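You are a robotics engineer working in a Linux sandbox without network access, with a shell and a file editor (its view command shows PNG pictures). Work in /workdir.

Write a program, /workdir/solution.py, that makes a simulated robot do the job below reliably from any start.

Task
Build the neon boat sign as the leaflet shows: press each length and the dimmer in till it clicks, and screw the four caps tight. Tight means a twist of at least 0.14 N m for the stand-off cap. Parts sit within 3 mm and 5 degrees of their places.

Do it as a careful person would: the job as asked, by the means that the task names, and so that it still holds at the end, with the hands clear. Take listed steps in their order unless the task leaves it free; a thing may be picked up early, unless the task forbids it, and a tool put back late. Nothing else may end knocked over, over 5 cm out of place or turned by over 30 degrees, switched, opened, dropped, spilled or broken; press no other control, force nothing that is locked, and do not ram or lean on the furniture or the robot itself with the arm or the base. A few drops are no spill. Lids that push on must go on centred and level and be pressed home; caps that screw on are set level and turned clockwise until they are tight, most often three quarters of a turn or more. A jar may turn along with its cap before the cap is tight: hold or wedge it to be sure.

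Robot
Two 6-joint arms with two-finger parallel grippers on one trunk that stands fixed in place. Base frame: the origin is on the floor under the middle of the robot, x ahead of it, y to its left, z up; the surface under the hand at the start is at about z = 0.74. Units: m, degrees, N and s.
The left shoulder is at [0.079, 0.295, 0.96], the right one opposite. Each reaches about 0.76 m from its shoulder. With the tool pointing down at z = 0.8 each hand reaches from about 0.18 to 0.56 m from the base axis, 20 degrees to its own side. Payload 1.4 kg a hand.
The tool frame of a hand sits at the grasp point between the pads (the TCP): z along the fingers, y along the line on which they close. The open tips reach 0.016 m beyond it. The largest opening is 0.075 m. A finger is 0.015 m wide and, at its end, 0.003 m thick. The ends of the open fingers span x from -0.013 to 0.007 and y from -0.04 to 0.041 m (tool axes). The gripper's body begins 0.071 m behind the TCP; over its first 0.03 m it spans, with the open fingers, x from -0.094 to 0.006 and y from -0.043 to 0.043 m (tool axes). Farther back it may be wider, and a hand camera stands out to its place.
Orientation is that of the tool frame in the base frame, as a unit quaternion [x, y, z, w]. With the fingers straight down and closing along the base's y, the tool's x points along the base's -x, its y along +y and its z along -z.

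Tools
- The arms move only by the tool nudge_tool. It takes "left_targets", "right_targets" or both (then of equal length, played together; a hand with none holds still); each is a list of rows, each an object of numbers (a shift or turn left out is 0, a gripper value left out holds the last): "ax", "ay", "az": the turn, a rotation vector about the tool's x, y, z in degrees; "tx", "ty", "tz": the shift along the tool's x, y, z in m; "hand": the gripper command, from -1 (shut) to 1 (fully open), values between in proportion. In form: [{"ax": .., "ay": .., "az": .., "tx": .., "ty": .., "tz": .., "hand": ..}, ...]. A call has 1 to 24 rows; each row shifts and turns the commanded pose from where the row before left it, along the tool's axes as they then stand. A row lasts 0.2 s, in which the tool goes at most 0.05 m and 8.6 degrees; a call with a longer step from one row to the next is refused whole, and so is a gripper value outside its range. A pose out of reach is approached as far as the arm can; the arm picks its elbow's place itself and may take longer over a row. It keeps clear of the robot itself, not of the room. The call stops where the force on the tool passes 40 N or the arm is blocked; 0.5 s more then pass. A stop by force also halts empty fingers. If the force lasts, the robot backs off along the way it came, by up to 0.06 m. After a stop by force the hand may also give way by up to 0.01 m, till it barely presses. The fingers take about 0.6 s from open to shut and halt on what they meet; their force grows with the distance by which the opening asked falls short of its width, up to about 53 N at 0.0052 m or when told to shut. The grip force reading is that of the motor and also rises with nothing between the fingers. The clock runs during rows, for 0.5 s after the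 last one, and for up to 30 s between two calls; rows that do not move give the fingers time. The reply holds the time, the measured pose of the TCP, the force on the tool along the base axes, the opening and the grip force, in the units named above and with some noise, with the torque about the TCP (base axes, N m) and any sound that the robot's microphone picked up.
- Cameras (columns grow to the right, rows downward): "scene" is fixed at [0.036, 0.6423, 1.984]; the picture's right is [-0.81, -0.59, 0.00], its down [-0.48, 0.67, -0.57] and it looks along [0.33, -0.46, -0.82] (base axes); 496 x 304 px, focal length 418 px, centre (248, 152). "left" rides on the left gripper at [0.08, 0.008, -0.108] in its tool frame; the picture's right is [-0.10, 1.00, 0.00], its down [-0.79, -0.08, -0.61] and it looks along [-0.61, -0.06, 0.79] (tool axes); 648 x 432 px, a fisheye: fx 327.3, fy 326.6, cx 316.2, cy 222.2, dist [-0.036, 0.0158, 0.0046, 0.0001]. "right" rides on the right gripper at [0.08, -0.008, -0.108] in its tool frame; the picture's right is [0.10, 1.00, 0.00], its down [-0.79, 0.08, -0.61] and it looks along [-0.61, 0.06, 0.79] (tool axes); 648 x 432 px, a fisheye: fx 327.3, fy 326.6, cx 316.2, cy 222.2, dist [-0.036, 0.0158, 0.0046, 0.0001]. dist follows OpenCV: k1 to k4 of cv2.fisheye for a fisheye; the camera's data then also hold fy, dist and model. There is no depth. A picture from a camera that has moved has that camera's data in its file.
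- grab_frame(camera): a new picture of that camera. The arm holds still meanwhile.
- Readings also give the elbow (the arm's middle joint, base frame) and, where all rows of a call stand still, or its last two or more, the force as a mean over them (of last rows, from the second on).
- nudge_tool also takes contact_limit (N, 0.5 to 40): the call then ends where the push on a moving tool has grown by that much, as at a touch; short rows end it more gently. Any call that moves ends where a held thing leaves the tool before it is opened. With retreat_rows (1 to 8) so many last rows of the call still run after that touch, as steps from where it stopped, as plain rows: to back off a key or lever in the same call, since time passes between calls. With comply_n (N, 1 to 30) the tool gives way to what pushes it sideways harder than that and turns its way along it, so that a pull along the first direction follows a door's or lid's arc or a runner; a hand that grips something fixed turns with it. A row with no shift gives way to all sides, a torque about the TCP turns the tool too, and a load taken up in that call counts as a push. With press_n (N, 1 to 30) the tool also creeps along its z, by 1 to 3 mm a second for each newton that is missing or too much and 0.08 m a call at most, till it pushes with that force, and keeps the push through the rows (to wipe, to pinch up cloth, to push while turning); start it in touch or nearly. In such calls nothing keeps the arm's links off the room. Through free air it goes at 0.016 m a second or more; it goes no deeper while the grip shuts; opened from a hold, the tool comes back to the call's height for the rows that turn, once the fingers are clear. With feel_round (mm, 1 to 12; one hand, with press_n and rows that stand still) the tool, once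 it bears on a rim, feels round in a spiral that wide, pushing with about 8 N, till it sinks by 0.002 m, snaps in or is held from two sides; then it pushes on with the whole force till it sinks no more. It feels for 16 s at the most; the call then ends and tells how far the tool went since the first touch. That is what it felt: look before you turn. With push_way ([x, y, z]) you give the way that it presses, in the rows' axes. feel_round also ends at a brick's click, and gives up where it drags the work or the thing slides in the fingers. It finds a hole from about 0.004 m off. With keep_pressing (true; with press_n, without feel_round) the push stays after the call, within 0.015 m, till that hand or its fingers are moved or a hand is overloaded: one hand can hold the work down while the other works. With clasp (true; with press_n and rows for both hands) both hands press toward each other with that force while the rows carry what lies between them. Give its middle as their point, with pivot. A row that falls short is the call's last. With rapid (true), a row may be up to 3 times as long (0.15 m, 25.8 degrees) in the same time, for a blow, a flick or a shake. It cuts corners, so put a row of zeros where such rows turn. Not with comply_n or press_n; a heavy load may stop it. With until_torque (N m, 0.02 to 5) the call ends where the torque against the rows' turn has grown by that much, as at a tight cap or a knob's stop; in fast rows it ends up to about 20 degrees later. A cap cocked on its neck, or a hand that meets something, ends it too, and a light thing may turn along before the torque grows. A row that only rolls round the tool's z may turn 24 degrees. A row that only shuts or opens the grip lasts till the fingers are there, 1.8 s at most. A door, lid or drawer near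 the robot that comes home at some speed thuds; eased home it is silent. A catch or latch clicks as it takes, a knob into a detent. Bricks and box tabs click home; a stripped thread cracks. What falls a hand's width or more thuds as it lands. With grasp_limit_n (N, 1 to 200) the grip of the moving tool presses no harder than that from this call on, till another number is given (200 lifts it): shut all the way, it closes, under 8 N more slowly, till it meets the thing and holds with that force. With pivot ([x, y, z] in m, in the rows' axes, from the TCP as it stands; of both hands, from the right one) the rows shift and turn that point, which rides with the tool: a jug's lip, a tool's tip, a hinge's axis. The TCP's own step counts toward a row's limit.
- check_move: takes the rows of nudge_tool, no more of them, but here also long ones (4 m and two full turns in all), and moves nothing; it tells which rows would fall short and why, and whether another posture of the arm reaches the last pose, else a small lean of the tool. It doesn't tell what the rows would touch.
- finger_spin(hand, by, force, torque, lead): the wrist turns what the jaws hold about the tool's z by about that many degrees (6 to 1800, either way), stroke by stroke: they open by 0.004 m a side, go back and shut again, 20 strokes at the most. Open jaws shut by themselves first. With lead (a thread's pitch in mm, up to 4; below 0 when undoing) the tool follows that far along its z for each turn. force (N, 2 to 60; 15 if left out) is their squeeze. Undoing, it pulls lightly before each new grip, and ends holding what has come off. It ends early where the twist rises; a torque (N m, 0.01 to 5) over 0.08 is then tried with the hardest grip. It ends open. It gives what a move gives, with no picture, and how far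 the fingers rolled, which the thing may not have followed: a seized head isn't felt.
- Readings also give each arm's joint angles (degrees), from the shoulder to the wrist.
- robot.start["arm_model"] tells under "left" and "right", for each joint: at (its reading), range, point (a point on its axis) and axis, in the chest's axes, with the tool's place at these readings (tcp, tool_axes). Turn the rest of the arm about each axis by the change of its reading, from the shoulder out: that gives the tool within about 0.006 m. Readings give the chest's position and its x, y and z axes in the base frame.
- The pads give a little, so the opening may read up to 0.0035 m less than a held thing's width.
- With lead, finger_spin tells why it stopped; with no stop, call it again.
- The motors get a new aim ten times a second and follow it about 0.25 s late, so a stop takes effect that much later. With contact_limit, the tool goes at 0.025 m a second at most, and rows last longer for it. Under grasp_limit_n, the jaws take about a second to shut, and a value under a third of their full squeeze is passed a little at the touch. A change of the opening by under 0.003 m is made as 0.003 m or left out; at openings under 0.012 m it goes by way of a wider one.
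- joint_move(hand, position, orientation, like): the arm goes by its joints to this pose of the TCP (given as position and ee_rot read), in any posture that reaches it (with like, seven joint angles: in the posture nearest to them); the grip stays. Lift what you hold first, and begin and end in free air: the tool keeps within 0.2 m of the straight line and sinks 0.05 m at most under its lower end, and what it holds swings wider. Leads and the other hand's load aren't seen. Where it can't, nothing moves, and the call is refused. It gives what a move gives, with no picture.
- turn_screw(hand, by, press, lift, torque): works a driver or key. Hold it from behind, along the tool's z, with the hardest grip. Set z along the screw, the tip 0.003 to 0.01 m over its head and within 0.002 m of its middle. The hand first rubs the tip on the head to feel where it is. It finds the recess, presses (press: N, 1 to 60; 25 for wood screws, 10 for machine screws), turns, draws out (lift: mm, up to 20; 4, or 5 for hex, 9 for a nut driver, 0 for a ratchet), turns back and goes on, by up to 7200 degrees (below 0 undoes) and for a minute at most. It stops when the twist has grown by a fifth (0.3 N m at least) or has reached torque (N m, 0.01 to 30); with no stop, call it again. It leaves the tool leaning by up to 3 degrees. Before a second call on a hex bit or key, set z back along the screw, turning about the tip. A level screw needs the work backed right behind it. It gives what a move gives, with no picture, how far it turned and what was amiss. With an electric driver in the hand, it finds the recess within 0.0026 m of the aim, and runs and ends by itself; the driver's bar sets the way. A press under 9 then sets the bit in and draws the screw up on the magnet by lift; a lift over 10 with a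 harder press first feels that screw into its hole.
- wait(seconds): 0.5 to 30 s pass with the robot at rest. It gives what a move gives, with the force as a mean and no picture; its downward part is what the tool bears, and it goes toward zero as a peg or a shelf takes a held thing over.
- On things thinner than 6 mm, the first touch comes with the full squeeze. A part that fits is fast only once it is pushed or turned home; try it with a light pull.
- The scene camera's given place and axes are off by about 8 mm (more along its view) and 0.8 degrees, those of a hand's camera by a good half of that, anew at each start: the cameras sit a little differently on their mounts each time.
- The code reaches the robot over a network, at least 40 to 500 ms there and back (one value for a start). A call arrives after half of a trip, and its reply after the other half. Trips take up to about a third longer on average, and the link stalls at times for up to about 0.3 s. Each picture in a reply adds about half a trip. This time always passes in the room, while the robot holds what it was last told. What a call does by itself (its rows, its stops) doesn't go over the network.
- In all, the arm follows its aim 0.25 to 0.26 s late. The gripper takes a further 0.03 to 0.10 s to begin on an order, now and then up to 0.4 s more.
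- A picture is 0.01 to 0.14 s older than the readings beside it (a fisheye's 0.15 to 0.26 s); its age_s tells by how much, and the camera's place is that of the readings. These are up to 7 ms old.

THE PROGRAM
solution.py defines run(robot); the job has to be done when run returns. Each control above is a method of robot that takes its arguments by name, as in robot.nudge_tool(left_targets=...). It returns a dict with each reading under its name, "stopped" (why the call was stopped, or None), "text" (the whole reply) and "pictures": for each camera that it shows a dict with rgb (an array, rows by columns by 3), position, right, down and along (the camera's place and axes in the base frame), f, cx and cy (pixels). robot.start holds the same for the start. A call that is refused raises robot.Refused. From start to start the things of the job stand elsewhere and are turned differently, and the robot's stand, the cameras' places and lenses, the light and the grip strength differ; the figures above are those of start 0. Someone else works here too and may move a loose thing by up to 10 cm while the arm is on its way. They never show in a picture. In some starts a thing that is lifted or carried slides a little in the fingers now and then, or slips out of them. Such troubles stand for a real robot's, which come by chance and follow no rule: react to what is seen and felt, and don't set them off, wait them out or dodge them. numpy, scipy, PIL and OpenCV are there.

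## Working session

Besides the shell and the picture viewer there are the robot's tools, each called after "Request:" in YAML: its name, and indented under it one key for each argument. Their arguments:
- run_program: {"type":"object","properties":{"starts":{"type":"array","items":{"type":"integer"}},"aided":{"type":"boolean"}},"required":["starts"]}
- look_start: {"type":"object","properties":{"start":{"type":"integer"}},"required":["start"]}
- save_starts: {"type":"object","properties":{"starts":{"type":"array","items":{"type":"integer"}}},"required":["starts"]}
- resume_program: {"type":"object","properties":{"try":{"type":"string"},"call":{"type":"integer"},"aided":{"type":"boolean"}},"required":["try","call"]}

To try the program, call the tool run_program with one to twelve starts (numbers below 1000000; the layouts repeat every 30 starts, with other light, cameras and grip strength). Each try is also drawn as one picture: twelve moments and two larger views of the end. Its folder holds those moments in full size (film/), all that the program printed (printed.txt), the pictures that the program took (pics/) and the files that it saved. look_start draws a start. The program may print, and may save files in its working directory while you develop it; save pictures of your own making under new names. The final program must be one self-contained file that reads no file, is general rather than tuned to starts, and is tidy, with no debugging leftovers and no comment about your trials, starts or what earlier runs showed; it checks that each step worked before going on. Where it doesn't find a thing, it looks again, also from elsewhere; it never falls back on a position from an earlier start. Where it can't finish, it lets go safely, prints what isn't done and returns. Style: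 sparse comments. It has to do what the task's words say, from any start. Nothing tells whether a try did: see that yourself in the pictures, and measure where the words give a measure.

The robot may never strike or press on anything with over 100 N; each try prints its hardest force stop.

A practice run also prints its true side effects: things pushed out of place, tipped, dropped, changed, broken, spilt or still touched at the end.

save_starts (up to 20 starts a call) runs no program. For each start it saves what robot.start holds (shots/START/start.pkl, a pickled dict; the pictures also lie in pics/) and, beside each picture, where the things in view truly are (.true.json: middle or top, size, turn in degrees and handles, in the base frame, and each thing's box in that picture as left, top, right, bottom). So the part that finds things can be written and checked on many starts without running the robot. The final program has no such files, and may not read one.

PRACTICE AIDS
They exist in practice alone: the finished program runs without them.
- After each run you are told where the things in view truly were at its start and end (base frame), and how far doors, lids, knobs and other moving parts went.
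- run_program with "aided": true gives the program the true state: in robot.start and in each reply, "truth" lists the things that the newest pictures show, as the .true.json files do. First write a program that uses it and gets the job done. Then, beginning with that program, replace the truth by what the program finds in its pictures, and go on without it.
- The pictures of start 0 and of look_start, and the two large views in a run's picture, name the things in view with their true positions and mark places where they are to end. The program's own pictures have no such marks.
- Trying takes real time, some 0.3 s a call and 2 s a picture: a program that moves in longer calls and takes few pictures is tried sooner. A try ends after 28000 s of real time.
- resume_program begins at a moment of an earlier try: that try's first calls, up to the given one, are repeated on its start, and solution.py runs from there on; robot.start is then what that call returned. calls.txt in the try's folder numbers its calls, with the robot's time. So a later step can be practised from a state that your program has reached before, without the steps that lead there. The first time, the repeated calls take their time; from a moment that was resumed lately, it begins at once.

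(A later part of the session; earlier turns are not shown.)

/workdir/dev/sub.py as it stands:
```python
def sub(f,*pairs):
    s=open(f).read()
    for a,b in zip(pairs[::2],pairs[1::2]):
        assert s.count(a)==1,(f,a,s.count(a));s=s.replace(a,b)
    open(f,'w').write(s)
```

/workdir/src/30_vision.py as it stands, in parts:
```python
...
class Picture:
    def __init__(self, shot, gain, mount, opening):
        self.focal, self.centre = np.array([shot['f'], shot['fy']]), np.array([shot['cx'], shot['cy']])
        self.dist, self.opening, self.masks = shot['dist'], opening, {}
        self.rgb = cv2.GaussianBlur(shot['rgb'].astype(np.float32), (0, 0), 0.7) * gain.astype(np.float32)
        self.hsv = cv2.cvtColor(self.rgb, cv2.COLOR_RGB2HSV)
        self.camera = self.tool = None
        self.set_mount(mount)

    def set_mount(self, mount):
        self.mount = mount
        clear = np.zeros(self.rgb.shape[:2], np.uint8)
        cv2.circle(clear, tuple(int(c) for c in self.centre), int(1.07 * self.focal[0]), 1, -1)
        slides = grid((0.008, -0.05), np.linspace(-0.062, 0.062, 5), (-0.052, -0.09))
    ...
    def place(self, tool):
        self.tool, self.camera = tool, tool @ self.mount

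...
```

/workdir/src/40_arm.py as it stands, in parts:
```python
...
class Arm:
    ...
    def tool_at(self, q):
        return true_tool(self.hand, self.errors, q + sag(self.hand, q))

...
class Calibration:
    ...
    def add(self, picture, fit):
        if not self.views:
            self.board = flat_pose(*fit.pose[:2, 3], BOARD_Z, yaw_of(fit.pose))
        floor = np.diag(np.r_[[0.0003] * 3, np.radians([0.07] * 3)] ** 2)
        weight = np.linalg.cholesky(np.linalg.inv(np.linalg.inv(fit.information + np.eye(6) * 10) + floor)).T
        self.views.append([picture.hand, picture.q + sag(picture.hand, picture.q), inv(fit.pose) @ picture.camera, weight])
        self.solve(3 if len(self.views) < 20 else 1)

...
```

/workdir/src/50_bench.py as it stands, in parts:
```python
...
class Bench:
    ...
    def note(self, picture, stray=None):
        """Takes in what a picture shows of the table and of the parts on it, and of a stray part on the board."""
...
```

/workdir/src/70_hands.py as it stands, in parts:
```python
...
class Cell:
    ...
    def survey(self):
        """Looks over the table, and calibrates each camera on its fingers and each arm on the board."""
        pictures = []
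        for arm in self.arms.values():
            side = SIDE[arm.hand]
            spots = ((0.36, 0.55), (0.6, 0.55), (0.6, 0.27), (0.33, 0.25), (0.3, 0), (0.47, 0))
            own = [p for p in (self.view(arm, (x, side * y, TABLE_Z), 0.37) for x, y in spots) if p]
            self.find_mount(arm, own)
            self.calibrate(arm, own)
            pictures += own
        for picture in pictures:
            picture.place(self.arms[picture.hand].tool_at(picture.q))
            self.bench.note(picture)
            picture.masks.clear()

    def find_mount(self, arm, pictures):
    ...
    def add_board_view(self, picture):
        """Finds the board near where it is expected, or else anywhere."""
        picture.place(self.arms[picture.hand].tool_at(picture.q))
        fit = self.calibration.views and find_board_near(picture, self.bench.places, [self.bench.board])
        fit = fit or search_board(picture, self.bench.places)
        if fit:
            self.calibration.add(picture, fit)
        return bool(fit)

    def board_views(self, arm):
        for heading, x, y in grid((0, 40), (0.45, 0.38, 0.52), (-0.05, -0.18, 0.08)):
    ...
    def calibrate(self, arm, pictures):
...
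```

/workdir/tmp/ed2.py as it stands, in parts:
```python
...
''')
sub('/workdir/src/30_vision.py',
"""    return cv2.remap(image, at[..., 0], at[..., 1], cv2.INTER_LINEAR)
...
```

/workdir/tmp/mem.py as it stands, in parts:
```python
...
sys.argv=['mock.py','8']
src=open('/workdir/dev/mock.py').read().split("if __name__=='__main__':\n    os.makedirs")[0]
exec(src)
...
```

```bash
cd /workdir; cat src/60_plan.py; cat src/85_caps.py
```

```text
# ---------------------------------------------------------------- planning grasps

PITCHES = (-30, -15, 0, 12, 24, 33, 41, 47, 52)
ROLLS, SKEWS = (0, -7, 7, -13, 13, -20, 20), (0, -16, 16, -30, 30, -40, 40, -49, 49, -57, 57)  # for parts that lie awkwardly
PAD = np.array([(x, 0, z) for x, z in grid(np.arange(-20, 6.5, 0.5), np.arange(0, 16.1, 0.5)) if x > -4.5 - 0.9 * (16 - z)]) * MM
GAP = 0.0045  # between an open finger and the part
HOVER = 0.04
EASY_ROLL = 3.2  # the cost up to which a length is rolled where it lies
LAST_RESORT = 20
SPREAD = np.linspace(0.013, 0.063, 6)  # openings by which one finger draws a length from its side onto its foot


def grip_sites(shape, askew):
    """Where a part can be gripped: points, the headings of the pads there, the spans between them, and the room to an end."""
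    if len(shape.line) == 1:
        return np.zeros((15, 3)), np.arange(0, 180, 12), np.full(15, shape.width), np.ones(15)
    line = resample(shape.line, 0.002)
    picks = np.unique(np.linspace(2, len(line) - 3, min(len(line) - 4, 19 if askew else 25)).round().astype(int))
    headings = np.degrees(np.arctan2(*tangents(line)[picks, 1::-1].T))
    sites = line[picks], headings, np.full(len(picks), shape.width), 0.002 * np.minimum(picks, len(line) - 1 - picks)
    if askew and 0 < shape.length < 0.055:
        ends = np.outer((0, -1, 1), (0, 0.3 * shape.width - 0.0002, 0)), [90] * 3, [shape.length] * 3, [1] * 3
        return [np.concatenate(both) for both in zip(sites, ends)]
    return sites


def lowest_pad(pitch):
    """How far ahead of the tool's origin the lower part of a pad lies, and how far below it the pad ends."""
    pad = PAD @ (turn(1, -pitch) @ DOWN).T
    return pad[pad[:, 2] < pad[:, 2].min() + 0.0065, 0].mean(), -pad[:, 2].min()


class Grasps:
    """Tool poses in a part's frame, before and after the fingers have squared it up, with openings and costs."""

    def __init__(self, shape, askew=False):
        rolls, skews = (ROLLS, SKEWS if len(shape.line) > 1 else (0,)) if askew else ((0,), (0,))
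        pitches = PITCHES + (28, 37, 44, 50, 54) * askew
        tips = (0.0025, 0.0058) if shape.radius < 0.04 else (0.0025,)
        sites = grip_sites(shape, askew)
        site, about, pitch, roll, skew, tip = grid(range(len(sites[0])), (0, 180), pitches, rolls, skews, tips).T
        sites, headings, span, room = (a[site.astype(int)] for a in sites)
        by_ends = span > shape.width
        roll, skew = roll * np.sqrt(0.012 / span), np.where(by_ends, 0.3 * skew, skew)
        slant, sine, cosine = np.sin(np.radians(abs(roll))), np.sin(np.radians(abs(skew))), np.cos(np.radians(skew))
        across = (span + np.where(pitch > 30, 0.018, 0.011) * sine) / cosine
        opening = np.round(across + 2 * GAP, 3)
        tip = np.maximum(tip, 0.0012 + (GAP + 0.0027) * slant)
        bite = shape.height - tip - across * slant  # of the upper finger
        ahead, below = np.array([*map(lowest_pad, pitches)])[(pitch[:, None] == pitches).argmax(1)].T
        rise = (tip + across / 2 * slant - 0.007) / np.cos(np.radians(roll)) + below
        centre = pose(turn(2, headings), sites + 0.007 * UP)
        hand = pose(turn(2, about)) @ pose(turn(1, -pitch) @ DOWN, np.c_[-ahead, 0 * rise, rise])
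        cost = (((pitch - 5) / 38) ** 2 + 2 * (pitch > 50) + (tip > 0.0055) + (skew / 14) ** 2 + (roll / 9) ** 2 + 3 * (bite < 0.0045)
                + (norm(sites - shape.centre) / 0.06) ** 2 + np.where(by_ends, 1.5 + 2 * sites.any(1) + (skew / 7) ** 2, grip_flaws(shape, sites)))
        sound = (bite > (0.0028 if shape.name == 'cap' else 0.004)) & (room > across / 2 * sine + 0.003) & (opening < WIDE_OPEN)
        self.tools, self.squared = (centre @ pose(turn(2, skew) @ turn(0, roll)) @ hand)[sound], (centre @ hand)[sound]
        self.sites, self.opening, self.cost = sites[sound], opening[sound], cost[sound]


def grip_flaws(shape, sites):
    """Costs for gripping in a tight bend or at the very end."""
    if len(shape.line) == 1:
        return 0
    line, (sites, back) = resample(shape.line, 0.002), np.unique(sites, axis=0, return_inverse=True)
    near = norm(sites[:, None] - line) < 0.008
    along = tangents(line)
    bend = np.array([angle_between(along[n][0], along[n][-1]) for n in near])
    return ((bend / 40) ** 2 + 0.25 * (8 - near.sum(1)).clip(0) ** 1.5)[back.ravel()]


grasps_for = functools.lru_cache(4)(Grasps)


@functools.cache
def touches_for(shape):
    """Poses in which one fingertip lies on a length's upper side, near its foot, and leaves it room to roll."""
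    about, skew, pitch, roll, along = grid((0, 180), (0, -15, 15, -30, 30), (-15, 0, 12, 24), (0, 8, 16), (-0.3, 0, 0.3)).T
    rot = turn(2, skew) @ turn(0, -roll) @ turn(2, about) @ turn(1, -pitch) @ DOWN
    points = apply(pose(rot), np.where(about[:, None, None], *(finger(FINGER_POINTS, side, SPREAD[0]) for side in (-1, 1))))
    flat, early, late = (points @ turn(0, -angle)[:, 2] for angle in (0, 20, 60))
    rows, corner = np.arange(len(rot)), early.argmin(1)
    clear = (flat.min(1) > flat[rows, corner] - 0.001) & (late.min(1) > late[rows, corner] - 0.001)
    spots = np.c_[along * shape.line[-1, 0], np.tile((0.0035, 0.012), (len(rot), 1))]
    cost = ((pitch - 5) / 38) ** 2 + (skew / 25) ** 2 + ((roll - 6) / 12) ** 2 + 2 * abs(along)
    return pose(rot, spots - points[rows, corner])[clear], cost[clear]


@functools.cache
def pokes_for(shape, pitches=PITCHES):
    """Poses, openings and costs for pressing a part about its middle: with shut fingertips, or one at each end of a chord."""
    sites = []
    for a, b in itertools.combinations_with_replacement(shape.line[1:-1], 2):
        span, off = norm(b - a), norm((a + b) / 2 - shape.centre)
        if off < 0.025 if span == 0 else off < 0.005 and shape.width + 0.008 < span < WIDE_OPEN + 0.003:
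            headings = np.degrees(np.arctan2(*(b - a)[1::-1])) + np.array([90, 270]) if span else np.arange(0, 360, 20)
            sites += [(*(a + b)[:2] / 2, heading, max(round(span - 0.003, 3), 0), off) for heading in headings]
    (x, y, heading, opening, off), pitch = np.repeat(sites, len(pitches), 0).T, np.tile(pitches, len(sites))
    hands = pose(turn(1, -np.array(pitches)) @ DOWN)
    hands[:, :3, 3] = [-p[p[:, 2] < p[:, 2].min() + 0.0005].mean(0) for p in apply(hands, fingers(0))]
    tools = flat_pose(x, y, shape.height, heading) @ np.tile(hands, (len(sites), 1, 1))
    return tools, opening, (pitch / 30) ** 2 + (off / 0.006) ** 2 + (opening / 0.06) ** 2


def weakness(arm, tools, wanted):
    """A cost for poses in which the arm cannot press hard."""
    cost, slants = np.zeros(wanted.shape), grid(*[(-0.15, 0, 0.15)] * 2, (-1,))
    cost[wanted] = 0.2 * arm.pushes(arm.sagged_joints(tools[wanted]), tools[wanted][:, :3, 3], 30, slants)[1].min(-1)
    return cost


def strain(arm, tools, lift=HOVER):
    """A cost for joints near their limits and a hand near the body, at the poses or above them; infinite out of reach."""
    cost = 0
    for q in (arm.sagged_joints(tools), arm.sagged_joints(shifted(tools, lift * UP))):
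        margin = np.nan_to_num(np.minimum(q - arm.low, arm.high - q), nan=-1)
        near = np.sum((1 - margin / (12, 12, 28, 12, 12, 12)).clip(0) ** 2, -1)
        room = np.where(margin.min(-1) > 3, 1.0, 0.0)
        close = (room > 0) & (tools[..., 0, 3] < 0.36)
        room[close] = off_body(arm.hand, q[close])
        cost = np.maximum(cost, np.where(room > 0, 4 * near + (q[..., 5] / 130) ** 2 + (4 - room / 0.007).clip(0) ** 2, np.inf))
    return cost


def clearances(relief, arm, tools, openings, wanted):
    """The hand's clearance at the wanted poses, each with its opening."""
    room = np.full(wanted.shape, -1.0)
    openings = np.broadcast_to(openings, wanted.shape)
    for opening in np.unique(openings[wanted]):
        chosen = wanted & (openings == opening)
        room[chosen] = relief.clearance(arm, tools[chosen], opening)
    return room


def rate(relief, arm, tools, openings):
    cost = strain(arm, tools)
    return np.where(clearances(relief, arm, tools, openings, np.isfinite(cost)) > 0.0005, cost, np.inf)


def rate_seats(bench, relief, arm, place, holds):
    """For tool poses in the part's frame: the cost of seating it, the part's pose there, and how far short of home it stays."""
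    shape = place.shape
    yaw, lean = grid(shape.turns, (0, -5, 5, -10, 10, -16, 16, -23, 23) if shape.on_side else (0,)).T
    slope = np.sin(np.radians(lean))
    seats = bench.board @ place.seat @ pose(turn(2, yaw)) @ pose(turn(0, lean), np.c_[0 * slope, 3 * slope, 6 * abs(slope)] * MM)
    tools = seats @ holds[:, None]
    cost = strain(arm, tools) + 0.8 * (lean != 0) + (lean / 9) ** 2
    room = np.minimum(*(clearances(relief, arm, tools, shape.width + gap, np.isfinite(cost)) for gap in (0, 0.006)))
    short = (0.0008 - room).clip(0)
    cost = np.where(short < 0.0075, cost + (short > 0) + (short / 0.004) ** 2 + weakness(arm, tools, short < 0.0075), np.inf)
    best = cost.argmin(1)
    rows = np.arange(len(holds))
    return cost[rows, best], seats[best], short[rows, best]


def lever(shape, sites):
    """A cost for grips far from a part's middle, which tilt it when it is pressed."""
    off = norm(sites - shape.centre)
    return (off ** 2 - off.min() ** 2) / 0.014 ** 2


def repeats(failed, arm, holds):
    """A cost for holds like those that have failed."""
    gaps = [untwist(inv(move.hold) @ holds) / np.repeat((0.02, 0.4), 3) for move in failed if move.arm is arm]
    return sum(1.5 * np.exp(-norm(gap) ** 2) for gap in gaps)


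def diverse(cost, grasps, count):
    """Indices of cheap grasps that differ from one another."""
    chosen, cost = [], cost.copy()
    while len(chosen) < count and np.isfinite(cost.min()):
        chosen.append(cost.argmin())
        alike = np.einsum('ij,nij->n', grasps.tools[chosen[-1], :3, :3], grasps.tools[:, :3, :3]) > 2.9
        cost[alike] += 1.5
        cost[chosen[-1]] = np.inf
    return chosen


def set_down(shape, hold):
    """The tool's pose, from a spot on the table, at which the held part or a finger meets the table."""
    points = np.r_[shape.points, apply(hold, fingers(shape.span(hold) + 0.003))]
    return shifted(hold, -points[:, 2].min() * UP)


def homeward(arm, frame):
    return (arm_root(arm.hand) - frame[:3, 3]) * (1, 1, 0)


class Move:
    """What an arm is to do with a part: 'seat' it, 'roll' it onto its foot, 'carry' it to a spot on the table,
    'draw' it nearer, or press it home, by a 'poke' or a 'regrip'."""

    def __init__(self, kind, cost, arm, thing, hold, squared=None, opening=0, spot=None):
        self.kind, self.cost, self.arm, self.thing = kind, cost, arm, thing
        self.hold, self.squared, self.opening, self.spot = hold, squared, opening, spot
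        self.origin = thing and thing.pose[:3, 3]


def cheapest(moves):
    return min((move for move in moves if move and np.isfinite(move.cost)), key=lambda move: move.cost, default=None)


def plan_press(bench, arms, place, failed):
    """Plans how to press a part that lies loose in its place; each kind of move that has failed counts against it."""
    shape, relief, moves = place.shape, Relief(bench), []
    grasps = grasps_for(shape)
    kinds = {'poke': pokes_for(shape), 'regrip': (grasps.tools, grasps.opening - 0.002, grasps.cost + lever(shape, grasps.sites) + 3)}
    for arm, (kind, (holds, openings, cost)) in itertools.product(arms, kinds.items()):
        tools = bench.board @ place.seat @ holds
        cost = cost + rate(relief, arm, shifted(tools, (kind == 'poke') * MM * UP), openings) + repeats(failed, arm, holds)
        cost += weakness(arm, tools, np.isfinite(cost)) + sum(1.5 + (move.arm is arm) for move in failed if move.kind == kind)
        moves.append(Move(kind, cost.min(), arm, None, holds[cost.argmin()], opening=openings[cost.argmin()]))
    return cheapest(moves)


class Planner:
    """Plans the next move that brings a loose part to its place."""

    def __init__(self, bench, arms, thing, place, failed=()):
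        self.bench, self.arms, self.thing, self.place, self.failed = bench, arms, thing, place, failed
        self.relief, self.emptied = Relief(bench), Relief(bench, thing)
        self.final = grasps_for(place.shape)
        self.seat_costs = {arm: self.final.cost + self.seating(arm) for arm in arms}

    def seating(self, arm):
        cost = rate_seats(self.bench, self.relief, arm, self.place, self.final.tools)[0]
        return cost + lever(self.place.shape, self.final.sites) + repeats(self.failed, arm, self.final.tools)

    def best(self):
        if self.thing.shape is not self.place.shape:
            roll = self.roll(self.thing.pose)
            if roll and roll.cost < EASY_ROLL + 2 * self.thing.carries:
                return roll
            return cheapest([self.carry(False) or roll, self.draw()])
        direct = None if is_raised(self.thing.pose) else cheapest(map(self.direct, self.arms))
        if direct and direct.cost < min(cost.min() for cost in self.seat_costs.values()) + 3.5 * (1 + self.thing.carries):
            return direct
        return cheapest([direct, self.carry(True)]) or cheapest([self.carry(False), self.draw()])

    def direct(self, arm):
        cost = rate(self.relief, arm, self.thing.pose @ self.final.tools, self.final.opening) + self.seat_costs[arm]
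        best = cost.argmin()
        return Move('seat', cost[best], arm, self.thing, self.final.tools[best], self.final.squared[best], self.final.opening[best])

    def has_room(self, lies, way):
        swept = apply(lies, self.thing.shape.line)[:, None] + np.outer(np.arange(0, 0.026, 0.004), way)
        return self.emptied.room_below(self.emptied.fine, swept.reshape(-1, 3)) > -0.002 and self.bench.is_on_table(swept)

    def draw(self):
        """For a part at the end of an arm's reach: a pull at its top with the shut fingertips."""
        lies = self.thing.pose
        arm = min(self.arms, key=lambda arm: norm(homeward(arm, lies)))
        if len(self.thing.shape.line) == 1 or norm(homeward(arm, lies)) < 0.6 or not self.has_room(lies, unit(homeward(arm, lies))):
            return None
        holds, openings, cost = pokes_for(self.thing.shape, (33, 41, 47, 52, 55, 57))
        holds, cost = holds[openings == 0], cost[openings == 0] + LAST_RESORT
        cost += rate(self.relief, arm, shifted(lies @ holds, 0.002 * UP), 0) + repeats(self.failed, arm, holds)
        return Move('draw', cost.min(), arm, self.thing, holds[cost.argmin()])

    def roll(self, lies):
        shape = self.thing.shape
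        if not self.has_room(lies, lies[:3, 1]):
            return None
        holds, cost = touches_for(shape)
        tools, moves = shifted(lies @ holds, -0.003 * UP), []
        cost = cost + sum(1.5 for move in self.failed if move.kind == 'roll' and norm(move.origin - lies[:3, 3]) < 0.05)
        for arm in self.arms:
            cramped = (0.27 - norm(tools[:, :2, 3] - arm_root(arm.hand)[:2])).clip(0)  # there the shoulder presses askew
            costs = cost + (cramped / 0.04) ** 2 + strain(arm, tools) + repeats(self.failed, arm, holds)
            for opening in np.arange(SPREAD[0], SPREAD[-1] + 0.006, 0.005):
                costs[clearances(self.emptied, arm, tools, opening, np.isfinite(costs)) < 0] = np.inf
            moves.append(Move('roll', costs.min(), arm, self.thing, holds[costs.argmin()], opening=SPREAD[0]))
        return cheapest(moves)

    def rolls_easily(self, lies):
        roll = self.roll(lies)
        return roll and roll.cost < EASY_ROLL - 1

    def picks(self):
        grasps = grasps_for(self.thing.shape, True)
        return [rate(self.relief, arm, self.thing.pose @ grasps.tools, grasps.opening) + grasps.cost
                + repeats(self.failed, arm, grasps.tools) for arm in self.arms]

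    def carry(self, last):
        """A move on the table: the last one before seating, or else one toward a handier spot."""
        shape, (spots, crowded) = self.thing.shape, self.bench.free_spots(self.thing.shape, self.thing)
        finals = [(arm, i) for arm in self.arms for i in diverse(self.seat_costs[arm], self.final, 4)]
        if not finals or not len(spots):
            return None
        if last:
            after = np.array([self.seat_costs[arm][i] + strain(arm, spots @ self.final.tools[i]) for arm, i in finals])
        else:
            root = arm_root(min(finals, key=lambda f: self.seat_costs[f[0]][f[1]])[0].hand)
            after = (abs(norm(spots[:, :2, 3] - root[:2]) - 0.36)[None] / 0.05) ** 1.5
        chance = self.thing.carries * np.random.default_rng(self.thing.carries).random(len(spots))
        worth = after.min(0) + crowded + 2 * norm(spots[:, :2, 3] - self.thing.pose[:2, 3]) + chance
        order = np.argsort(worth)[:np.isfinite(worth).sum()]
        spots, worth, follow = spots[order], worth[order], after.argmin(0)[order]
        grasps, options = grasps_for(shape, True), []
        for arm, picks in zip(self.arms, self.picks):
            for index in diverse(picks, grasps, 4):
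                hold = set_down(shape, grasps.squared[index])
                cost = picks[index] + worth + strain(arm, spots @ hold)
                options += [(cost[s], arm, index, hold, s) for s in np.argsort(cost)[:150] if np.isfinite(cost[s])]
        for cost, arm, index, hold, s in sorted(options, key=lambda o: o[0]):
            checks = [(arm, hold)] + [(a, self.final.tools[i]) for a, i in finals[follow[s]:follow[s] + last]]
            if (all(self.emptied.clearance(a, shifted(spots[s] @ h, MM * UP), shape.span(h) + 0.01) > 0 for a, h in checks)
                    and (shape is shape.upright or self.rolls_easily(spots[s]))):
                return Move('carry', cost + 2.5, arm, self.thing, grasps.tools[index], grasps.squared[index],
                            grasps.opening[index], spots[s])
        return None
# ---------------------------------------------------------------- screwing the caps tight

CAP_OPENING = 0.034
CAP_LIFT = 0.02  # takes the fingers over the cap and its neighbours
CAP_GRIP = 34  # so light that the fingers slip before a thread suffers
TIGHT = 0.17  # N m
STROKE_STEP = 7.5
LEAST_TURN, USUAL_TURN, MOST_TURN = 900, 1040, 1700  # degrees that a cap takes from its stud's tip to tight
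CAP_NUDGES = np.array([(-0.5, 0), (-0.5, 0), (-1.7, 0), (0.7, 0), (-0.5, 1), (-0.5, -1), (-2.9, 0), (1.9, 0),
                       (-1.7, -1.2), (0.7, 1.2), (-1.7, 1.2), (0.7, -1.2)]) * MM  # along and across the line of sight
ABOUT_CAP = np.diag(1 / np.r_[0.003, 0.003, 0.0025, np.radians([2, 2, 6])])


def longest_stroke(relief, arm, seat, hold):
    """A cap's poses along the longest clockwise turn that the hand can give it from this grip."""
    caps = seat @ pose(turn(2, -np.arange(0, 720, STROKE_STEP)))
    free = rate(relief, arm, caps @ hold, CAP_OPENING) < 3
    run = max(np.split(np.arange(len(free)), np.flatnonzero(~free)), key=len)[1:]
    return caps[run[max(len(run) - 20, 0) // 2:][:20]]


class CapFitter(Fitter):
    def set_on_stud(self, arm, place):
        """Lowers the held cap at one spot after another, till it drops over its stud."""
        board, seat, _ = self.bring(arm, place)
        for along, across in CAP_NUDGES:
            ray = line_of_sight(arm, board)
            aimed = shifted(seat, along * ray * (1, 1, 0) + across * np.cross(UP, ray))
            board = self.line_up(arm, place, board, aimed)
            arm.sink_to(board @ seat @ self.grasp, 0.001)
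            board, (off, *_) = self.gauge(arm, place, board, seat)
            log('  along %.1f across %.1f z %.1f slope %.2f'%(off[:2]@ray[:2]*1000,off@np.cross(UP,ray)*1000,off[2]*1000,ray[2])) #dbg
            if off[2] < STUD.height - 0.0027 and norm(off[:2]) < 0.006:
                return self.leave(arm, place, board)
            farther = np.clip((STUD.height - off[2]) / ray[2], -0.004, 0.004)  # it rests on the stud's tip, which tells its distance
            self.grasp = self.first_grasp = inv(shifted(arm.tool @ inv(self.grasp), farther * board[:3, :3] @ ray)) @ arm.tool
            arm.sink_to(self.hover(arm, board @ aimed), 0)
        raise Trouble('the cap does not go onto its stud')

    def choose_stroke(self, place):
        """An arm, and its poses on the board for a long stroke; a different one at each try."""
        relief, board, options = Relief(self.bench), self.bench.board, []
        for arm, (pitch, hold) in itertools.product(self.arms.values(), zip(PITCHES, grasps_for(place.shape).tools[::2])):
            tools = longest_stroke(relief, arm, board @ place.seat, hold) @ hold
            if len(tools) > 3:
                options.append((40 / (len(tools) - 1) + (pitch / 45) ** 2 + strain(arm, tools).max() / 2, arm, inv(board) @ tools))
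        if not options:
            raise Trouble('a cap is out of reach')
        _, arm, tools = sorted(options, key=lambda option: option[0])[(place.tries - 1) % min(len(options), 3)]
        return arm, tools

    def grip_cap(self, arm, place, tool):
        """Comes down around a cap that sits on its stud, and grips it."""
        for _ in range(3):
            arm.settle(arm.near(tool, CAP_LIFT * UP), ABOUT_CAP, 0.7, 3)
            above=arm.miss(arm.near(tool, CAP_LIFT * UP)) #dbg
            arm.ease(tool)
            miss=arm.miss(tool) #dbg
            if arm.miss(tool)[2] > -0.008:
                arm.settle(tool, ABOUT_CAP, 1, 2)
            log('  cap miss',above[:3]*1000,miss[:3]*1000,arm.miss(tool)[:3]*1000) #dbg
            if norm(arm.miss(tool)[:3]) < 0.007:
                break
        else:
            raise Trouble('the fingers do not get round the cap')
        arm.grip(0, grasp_limit_n=CAP_GRIP)
        if arm.width < 0.01 and place.turned < 100 and place.tries > 1:
            place.state, self.last_seen = 'empty', tool[:3, 3]
            self.dropped.add(place.shape)
        if abs(arm.width - place.shape.width) > 0.003:
            raise Trouble('the fingers have missed the cap')

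    def stroke(self, arm, axis, degrees):
        """Turns the gripped cap clockwise; gives how far it went, and whether the twist stopped it."""
        start, resisted = arm.tool, False
        spins = pose(turn(2, -np.arange(0, degrees + 1, STROKE_STEP)[1:]), -0.003 * UP)
        path = arm.joints(axis @ spins @ inv(axis) @ start)
        try:
            arm.glide(path[np.cumprod(~np.isnan(path[:, 0]), dtype=bool)], until_torque=TIGHT)
        except Trouble as stop:
            resisted = 'torque' in str(stop)
            if not resisted:
                raise
        return -yaw_of(arm.tool @ inv(start)), resisted

    def screw_tight(self, place):
        """Turns a cap stroke by stroke, till it resists the twist again and again."""
        arm, tools = self.choose_stroke(place)
        opening = min(self.widest_opening(arm, self.bench.board @ tool, CAP_OPENING) for tool in tools[::2])
        log('CAP',arm.hand,place.seat[:2,3],'stroke',(len(tools)-1)*STROKE_STEP,'tilt %.0f'%angle_between(tools[0,:3,2],-UP),'open',opening,'t',self.robot.time,'call',self.robot.count) #dbg
        board, stops = self.come_over(arm, tools[0], arm.near(self.bench.board @ tools[0], CAP_LIFT * UP), opening), 0
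        while True:
            hh=cap_height(self,board,place) #dbg
            self.grip_cap(arm, place, board @ tools[0])
            turned, resisted = self.stroke(arm, board @ place.seat, (len(tools) - 1) * STROKE_STEP)
            log('  stroke',round(turned),resisted,'sum %.0f'%place.turned,hh,'w %.1f'%(arm.width*1000),'M',arm.reply[arm.hand+'_moment'],'board',board[:2,3]*1000,'%.1f'%yaw_of(board),'t',self.robot.time) #dbg
            place.turned += turned
            arm.grip(opening)
            stops = resisted * (1 + stops * (turned < 35))
            if stops >= (2 if place.turned > USUAL_TURN else 4) or place.turned > MOST_TURN:
                break
            done = tools[:max(round(turned / STROKE_STEP), 1)]
            back = np.r_[[shifted(arm.tool, CAP_LIFT * part * UP) for part in (0.5, 1)], shifted(board @ done[:0:-2], CAP_LIFT * UP)]
            back = arm.joints(np.r_[back, [arm.near(board @ tools[0], CAP_LIFT * UP)]])
            arm.glide(back[~np.isnan(back[:, 0])])
            board = self.sight(arm, board)
        probe(self,arm,board,place,tools,opening) #dbg
        self.back_out(arm)
        self.calibration.move_board(board)
        if not resisted or place.turned < LEAST_TURN * (place.tries < 3):
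            place.turned = min(place.turned, LEAST_TURN)
            raise Trouble('the cap does not screw tight')
        place.state = 'seated'
```

```bash
cd /workdir; cat > tmp/e1.py <<'EOF'
import sys; sys.path.insert(0,'/workdir/dev')
from sub import sub
sub('/workdir/src/30_vision.py',
"""        self.dist, self.opening, self.masks = shot['dist'], opening, {}
        self.rgb = cv2.GaussianBlur(shot['rgb'].astype(np.float32), (0, 0), 0.7) * gain.astype(np.float32)
        self.hsv = cv2.cvtColor(self.rgb, cv2.COLOR_RGB2HSV)
        self.camera = self.tool = None
        self.set_mount(mount)

    def set_mount(self, mount):
        self.mount = mount
        clear = np.zeros(self.rgb.shape[:2], np.uint8)
""",
"""        self.raw, self.gain, self.dist, self.opening = shot['rgb'], np.float32(gain), shot['dist'], opening
        self.camera, self.tool, self.masks = None, None, {}
        self.set_mount(mount)

    @functools.cached_property
    def rgb(self):
        return cv2.GaussianBlur(np.float32(self.raw), (0, 0), 0.7) * self.gain

    @functools.cached_property
    def hsv(self):
        return cv2.cvtColor(self.rgb, cv2.COLOR_RGB2HSV)

    def shrink(self):
        \"\"\"Frees the memory of all that can be computed again.\"\"\"
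        self.masks.clear()
        for name in ('rgb', 'hsv'):
            vars(self).pop(name, None)

    def set_mount(self, mount):
        self.mount = mount
        clear = np.zeros(self.raw.shape[:2], np.uint8)
""")
sub('/workdir/src/70_hands.py',
"""            self.calibrate(arm, own)
            pictures += own
        for picture in pictures:
            picture.place(self.arms[picture.hand].tool_at(picture.q))
            self.bench.note(picture)
            picture.masks.clear()
""",
"""            self.calibrate(arm, own)
            pictures += own
        for picture in pictures:
            picture.place(self.arms[picture.hand].tool_at(picture.q))
            self.bench.note(picture)
            picture.shrink()
""",
"""                for picture in pictures:
                    picture.set_mount(mount)
""",
"""                for picture in pictures:
                    picture.set_mount(mount)
                    picture.shrink()
""",
"""            self.calibration.add(picture, fit)
        return bool(fit)
""",
"""            self.calibration.add(picture, fit)
        picture.shrink()
        return bool(fit)
""")
EOF
python3 tmp/e1.py; cat tmp/mem.py | head -30; cat dev/mock.py | head -60; cat tmp/rolls.py; sed -n 1,164p src/20_shapes.py | grep -v '^ *[(\[0-9-]' | head -120
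```

```text
import sys,resource
sys.argv=['mock.py','8']
src=open('/workdir/dev/mock.py').read().split("if __name__=='__main__':\n    os.makedirs")[0]
exec(src)
rss('import')
os.chdir('/workdir/tmp/m8');m=Mock(8,0);m.grab_frame('left');m.grab_frame('right');rss('mock')
import types;sol=types.ModuleType('sol');sys.modules['sol']=sol;exec(compile(open('/workdir/solution.py').read(),'/workdir/solution.py','exec'),sol.__dict__)
job=sol.Job(sol.Spy(m));job.survey();rss('survey')
for name in ('wave','pennant','gull','dimmer'):
    th=[t for t in job.bench.things if t.shape.name==name][0];place=[p for p in job.bench.places if p.shape.name==name][0]
    pl=sol.Planner(job.bench,list(job.arms.values()),th,place);rss('planner');sol.grasps_for(th.shape,True);rss('grasps');pl.picks;rss('picks');pl.carry(True);rss('carry')
# crude stand-in for the robot: play-operator joints, flat-shaded pictures, height-only contact.  usage: mock.py START [troubles]
import os,sys,time as _t
exec(open('/workdir/dev/plantest.py').read().split("if __name__")[0])
RGB=dict(red=(200,40,40),orange=(240,140,30),yellow=(235,220,60),green=(40,200,60),blue=(30,110,230),purple=(140,60,200),pink=(240,130,190),white=(230,230,230),grey=(130,130,132),steel=(150,150,152))
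class Mock:
    class Refused(Exception): pass
    def __init__(s,start,trouble=0):
        s.start=pickle.load(open(f'/workdir/shots/{start%40}/start.pkl','rb'));s.t=0;s.rng=np.random.default_rng(start);s.trouble=trouble
        b,_=setup(start%40);s.board=b.board;s.things=b.things;s.places=b.places
        s.q={h:read_joints(h,s.start) for h in SIDE};s.aim={h:v.copy() for h,v in s.q.items()};s.w={h:.075 for h in SIDE};s.F={h:np.zeros(3) for h in SIDE}
        s.err={h:ERROR_MEAN+ERROR_SPREAD*s.rng.normal(size=18)*.6 for h in SIDE};s.held={};s.text='';s.fixed=[];s.rays={};s.stopped=None;s.turned={}
        s.tex=np.full((1080,1440,3),45,np.uint8)
        for p in s.places[:14]: cv2.polylines(s.tex,[np.int32((apply(p.seat,p.shape.line)[:,:2]+BOARD_HALF)*4000*16)],False,(150,150,150),11,cv2.LINE_AA,4)
    def tool(s,h,q=None):
        q=s.q[h] if q is None else q;return true_tool(h,s.err[h],q+sag(h,q))
    def reply(s):
        r=dict(time_s=s.t,stopped=s.stopped,text=s.text,pictures={});s.text='';s.stopped=None
        for h,q in s.q.items():
            q=q+BACKLASH*np.clip(s.aim[h]-q,-1,1);side=SIDE[h];r[h+'_joint angles']=[-side*q[0],q[1],0,q[2]+90,q[3],side*q[4]+90,-side*q[5]]
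            r[h+'_position']=forward(h,q)[:3,3];r[h+'_width']=s.w[h];r[h+'_ft_force']=s.F[h];r[h+'_moment']=[0,0,0];r[h+'_grip_force']=0
        return r
    def seat_of(s,t,frame):
        for p in s.places:
            if p.shape is t.shape:
                for a in p.shape.turns if t.shape.name!='cap' else [yaw_of(inv(s.board@p.seat)@frame)]:
                    f=s.board@p.seat@pose(turn(2,a))
                    if norm((apply(frame,t.shape.line)-apply(f,t.shape.line))[:,:2]).max()<.0028: return f
    def floor(s,pts): return np.where((abs(apply(inv(s.board),pts)[:,:2])-BOARD_HALF).max(1)<0,BOARD_Z,TABLE_Z)
    def gap(s,h,q):
        T=s.tool(h,q);pts=apply(T,fingers(s.w[h])[::3]);g=(pts[:,2]-s.floor(pts)).min();s.on=None
        for t in s.things:
            if t is s.held.get(h,[0])[0]:
                f=T@s.held[h][1];pts=apply(f,t.shape.points[::3]);fl=s.floor(pts);seat=s.seat_of(t,f)
                if fl.max()>.75 and seat is not None: e=apply(f,t.shape.line)[:,2].mean()-BOARD_Z-.003
                else: e=(pts[:,2]-fl-.0085*(fl>.75)).min()
                if e<g: g=e;s.on=(t,seat)
            elif h not in s.held and t.pose[2,3]>.76:
                tip=apply(T,(0,s.w[h]/2+.001,.016))
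                if norm((apply(t.pose,t.shape.line)-tip)[:,:2]).min()<.004: g=tip[2]-t.pose[2,3]-.015;s.on=(t,s.seat_of(t,t.pose))
        return g
    def go(s,h,aim):
        assert np.isfinite(aim).all(),'row out of reach'
        lag=(aim+s.aim[h])/2;s.aim[h]=aim;b=np.array([.5,.1+.15*abs(weight_torque(h,s.q[h])[1]),1.15,1.15,1.1,.85])+s.rng.normal(size=6)*.05;q=np.clip(s.q[h],lag-BIAS-b,lag-BIAS+b);s.F[h]=np.zeros(3)
        if not getattr(s,'free',0) and s.tool(h,q)[2,3]<.9 and s.gap(h,q)<-1e-5 and s.gap(h,q)<s.gap(h,s.q[h]):
            J=jacobian(h,s.q[h])[:3];tau=(s.q[h]-q)*STIFFNESS;s.F[h]=np.linalg.lstsq(J.T,tau,rcond=None)[0];F=s.F[h];lo,hi=s.q[h],q
            for _ in range(6):
                mid=(lo+hi)/2
                if s.gap(h,mid)<0: hi=mid
                else: lo=mid
            q=lo;s.gap(h,hi)
            if s.on and s.on[1] is not None and F[2]>20 and s.on[0] not in s.fixed and s.on[0].shape.name!='cap': s.fixed.append(s.on[0]);s.text+='heard: snap'
        s.q[h]=q
        if h in s.held:
            t=s.held[h][0];t.pose=s.tool(h)@s.held[h][1]
            if t.pose[2,3]>.8 and s.rng.random()<.004*s.trouble: print('  [slips out]',t.shape.name,s.t);s.drop(h);s.w[h]=0
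            elif t.pose[2,3]>.8 and s.rng.random()<.01*s.trouble: print('  [slides]',t.shape.name,s.t);s.held[h]=(t,twist(np.array([.003,0,.002,0,.1,0])*s.rng.normal(size=6))@s.held[h][1])
    def drop(s,h):
        t=s.held.pop(h)[0];seat=s.seat_of(t,t.pose)
        if seat is not None and t.pose[2,3]<BOARD_Z+.011: t.pose=seat;return
        f=t.pose@(np.eye(4) if t.shape is t.shape.upright else pose(turn(0,90),(0,.0075,.006)));up=t.shape.upright;z=s.floor(f[None,:3,3])[0];z+=.0085*(z>.75)
import re,glob,sys
exec(open('/workdir/dev/load.py').read())
shapes={p.shape.name:p.shape for p in make_places()}
for f in sorted(sum([glob.glob('/workdir/runs/%s_*/log.txt'%r) for r in sys.argv[1:]],[])):
    L=open(f).read().splitlines()
    for i,l in enumerate(L):
        m=re.match(r'MOVE (.*) (left|right) cost \S+ roll None from \[(.*?)\].*hold \[(.*?)\] tilt (\d+)',l)
        if not m: continue
        seg=[]
        for k in L[i+1:]:
            if k.startswith('MOVE'): break
            seg.append(k)
        g=lambda w:next((re.search(r'\[(.*?)\]',k).group(1) for k in seg if w in k),'')
        t=lambda s:' '.join('%5.1f'%float(v) for v in s.split())
        holds,_=touches_for(shapes[m.group(1)].on_side);h=holds[norm(holds[:,:3,3]*1000-np.array(m.group(4).split(),float)).argmin()]
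        pitch=np.degrees(np.arctan2(h[2,0],-h[2,2]))
        print(f.split('/')[3][:11].ljust(11),m.group(1)[:5],m.group(2)[0],m.group(3)[:11].ljust(11),'tilt',m.group(5).rjust(2),'pitch %3.0f roll %3.0f'%(pitch,np.degrees(np.arcsin(h[2,1]))),'|',t(g('touch miss')),'|',t(g('drag miss')),'OK' if any('ROLLED' in k for k in seg) else 'no')
# ---------------------------------------------------------------- the kit (mm; board: x right, y up)

MM = 0.001
BOARD_HALF = np.array([0.18, 0.135])
CLIP_HEIGHT, SEAT_HEIGHT = 0.0105, 0.002
STUDS = grid((160, -160), (-115, 115))
D_SECTION = np.array([(-6, 4.5), (-6, 0), (-2, 0), (2, 0), (6, 0), (6, 4.5)]
                     + [(6 * np.cos(a), 9 + 6 * np.sin(a)) for a in np.linspace(0, np.pi, 9)]) * MM


def resample(line, step):
    run = np.concatenate([[0], np.cumsum(norm(np.diff(line, axis=0)))])
    at = np.linspace(0, run[-1], max(int(round(run[-1] / step)), 1) + 1)
    return np.stack([np.interp(at, run, column) for column in line.T], 1)


def filleted(corners, radius):
    corners = np.array(corners, float)
    out = [corners[0]]
    for a, b, c in zip(corners, corners[1:], corners[2:]):
        u, v = unit(a - b), unit(c - b)
        half = np.arccos(u @ v) / 2
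        centre = b + unit(u + v) * radius / np.sin(half)
        spokes = [b + w * radius / np.tan(half) - centre for w in (u, v)]
        out += list(centre + radius * unit(np.linspace(*spokes, 16)))
    return np.array(out + [corners[-1]])


def tangents(line):
    return unit(np.gradient(line, axis=0))


def sweep(line, section):
    across = np.cross(UP, tangents(line))
    return line[:, None] + across[:, None] * section[:, :1] + UP * section[:, 1:]


def in_view(eye, points, cores, lead=0.012):
    """Whether the rays to the points pass by the lengths with these cores, as far as they lie by the lead before them."""
    along = unit(points - eye) @ (cores - eye).T
    return ~np.any((norm(cores - eye) ** 2 - along ** 2 < 0.006 ** 2) & (along < norm(points - eye)[:, None] - lead), 1)


class Shape:
    """A solid made of rings, resting on z = 0, with the line along which it can be gripped."""

    def __init__(self, name, colour, rings, line, width, turns=(0,)):
        self.name, self.colour, self.rings, self.line, self.width, self.turns = name, colour, rings, line, width, turns
        self.points = rings.reshape(-1, 3)
        self.height, self.radius = self.points[:, 2].max(), norm(self.points[:, :2]).max()
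        self.upright, self.on_side, self.core, self.centre = self, None, rings[2:-2].mean(1), line.mean(0)
        self.length = 0 if line[:, 1].any() else np.ptp(line[:, 0])  # of a straight part
        along, around = np.diff(rings, axis=0), np.roll(rings, -1, 1) - rings
        faces = unit(np.cross(around[:-1] + around[1:], along + np.roll(along, -1, 1)))
        edges = [(rings[:-1] + along / 2, along, faces, np.roll(faces, 1, 1))]
        for end, sign in ((0, -1), (-1, 1)):
            lid = np.broadcast_to(sign * unit(along[end].mean(0)), faces[end].shape)
            edges.append((rings[end] + around[end] / 2, around[end], faces[end], lid))
        self.edges = [np.concatenate([e[i].reshape(-1, 3) for e in edges]) for i in range(4)]
        self.end = np.repeat([0, 1, 2], [e[0].size // 3 for e in edges])

    def outline(self, eye):
        """Points of the silhouette seen from the eye, the outward directions there, and the end that each is on."""
        at, along, first, second = self.edges
        rim = np.sum((eye - at) * first, 1) * np.sum((eye - at) * second, 1) < 0
        at, out = at[rim], unit(np.cross(along[rim], eye - at[rim]))
        out *= np.sign(np.sum(out * (first + second)[rim], 1, keepdims=True))
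        free = in_view(eye, at + 0.0015 * out, self.core, -np.inf)
        return at[free], out[free], self.end[rim][free]

    def span(self, hold):
        """How far apart it holds the pads."""
        return self.length if self.length and abs(hold[0, 1]) > 0.9 else self.width

    def squashed(self, grasp, scale):
        """The shape as it looks when it gives between the pads."""
        rings = apply(grasp, apply(inv(grasp), self.rings) * (1, scale, 1))
        return Shape(self.name, self.colour, rings, self.line, self.width)


def make_length(name, colour, path, turns=(0,)):
    line = resample(np.c_[path, np.zeros(len(path))] * MM, 0.004)
    shape = Shape(name, colour, sweep(line, D_SECTION), line, 0.012, turns)
    if len(path) == 2:
        foot_to_the_left = pose(turn(0, 90), (0, 0.0075, 0.006))
        shape.on_side = Shape(name, colour, apply(foot_to_the_left, shape.rings), line, 0.015)
        shape.on_side.upright = shape
    return shape


def make_straight(name, colour, length):
    return make_length(name, colour, [(-length / 2, 0), (length / 2, 0)], (0, 180))


def make_dimmer():
    line = np.linspace((-0.025, 0, 0), (0.025, 0, 0), 13)
    section = resample(np.array([(-13, 0), (13, 0), (13, 15), (-13, 15), (-13, 0)]) * MM, 0.0041)[:-1]
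    return Shape('dimmer', 'grey', sweep(line, section), line, 0.026, (0, 180))


def make_cap():
    rim = turn(2, np.arange(0, 360, 7.5)) @ (0.012, 0, 0)
    return Shape('cap', 'steel', rim + np.linspace(0, 0.012, 3)[:, None, None] * UP, np.zeros((1, 3)), 0.024, range(0, 360, 15))


def make_stud():
    rim = turn(2, np.arange(0, 360, 30)) @ (MM, 0, 0)
    rings = np.array([radius * rim + z * MM * UP for radius, z in ((3.2, -2), (3.2, 2), (3.2, 5.8), (2, 7))])
    return Shape('stud', 'steel', rings, np.zeros((1, 3)), 0.0064)


STUD = make_stud()


class Place:
    """Where a part belongs on the board, and the clips that take it."""

    def __init__(self, shape, x, y, clips=(), yaw=0):
        self.shape, self.seat = shape, flat_pose(x * MM, y * MM, SEAT_HEIGHT, yaw)
        self.clips, self.state = np.reshape(clips, (-1, 2)) * MM, 'empty'
```

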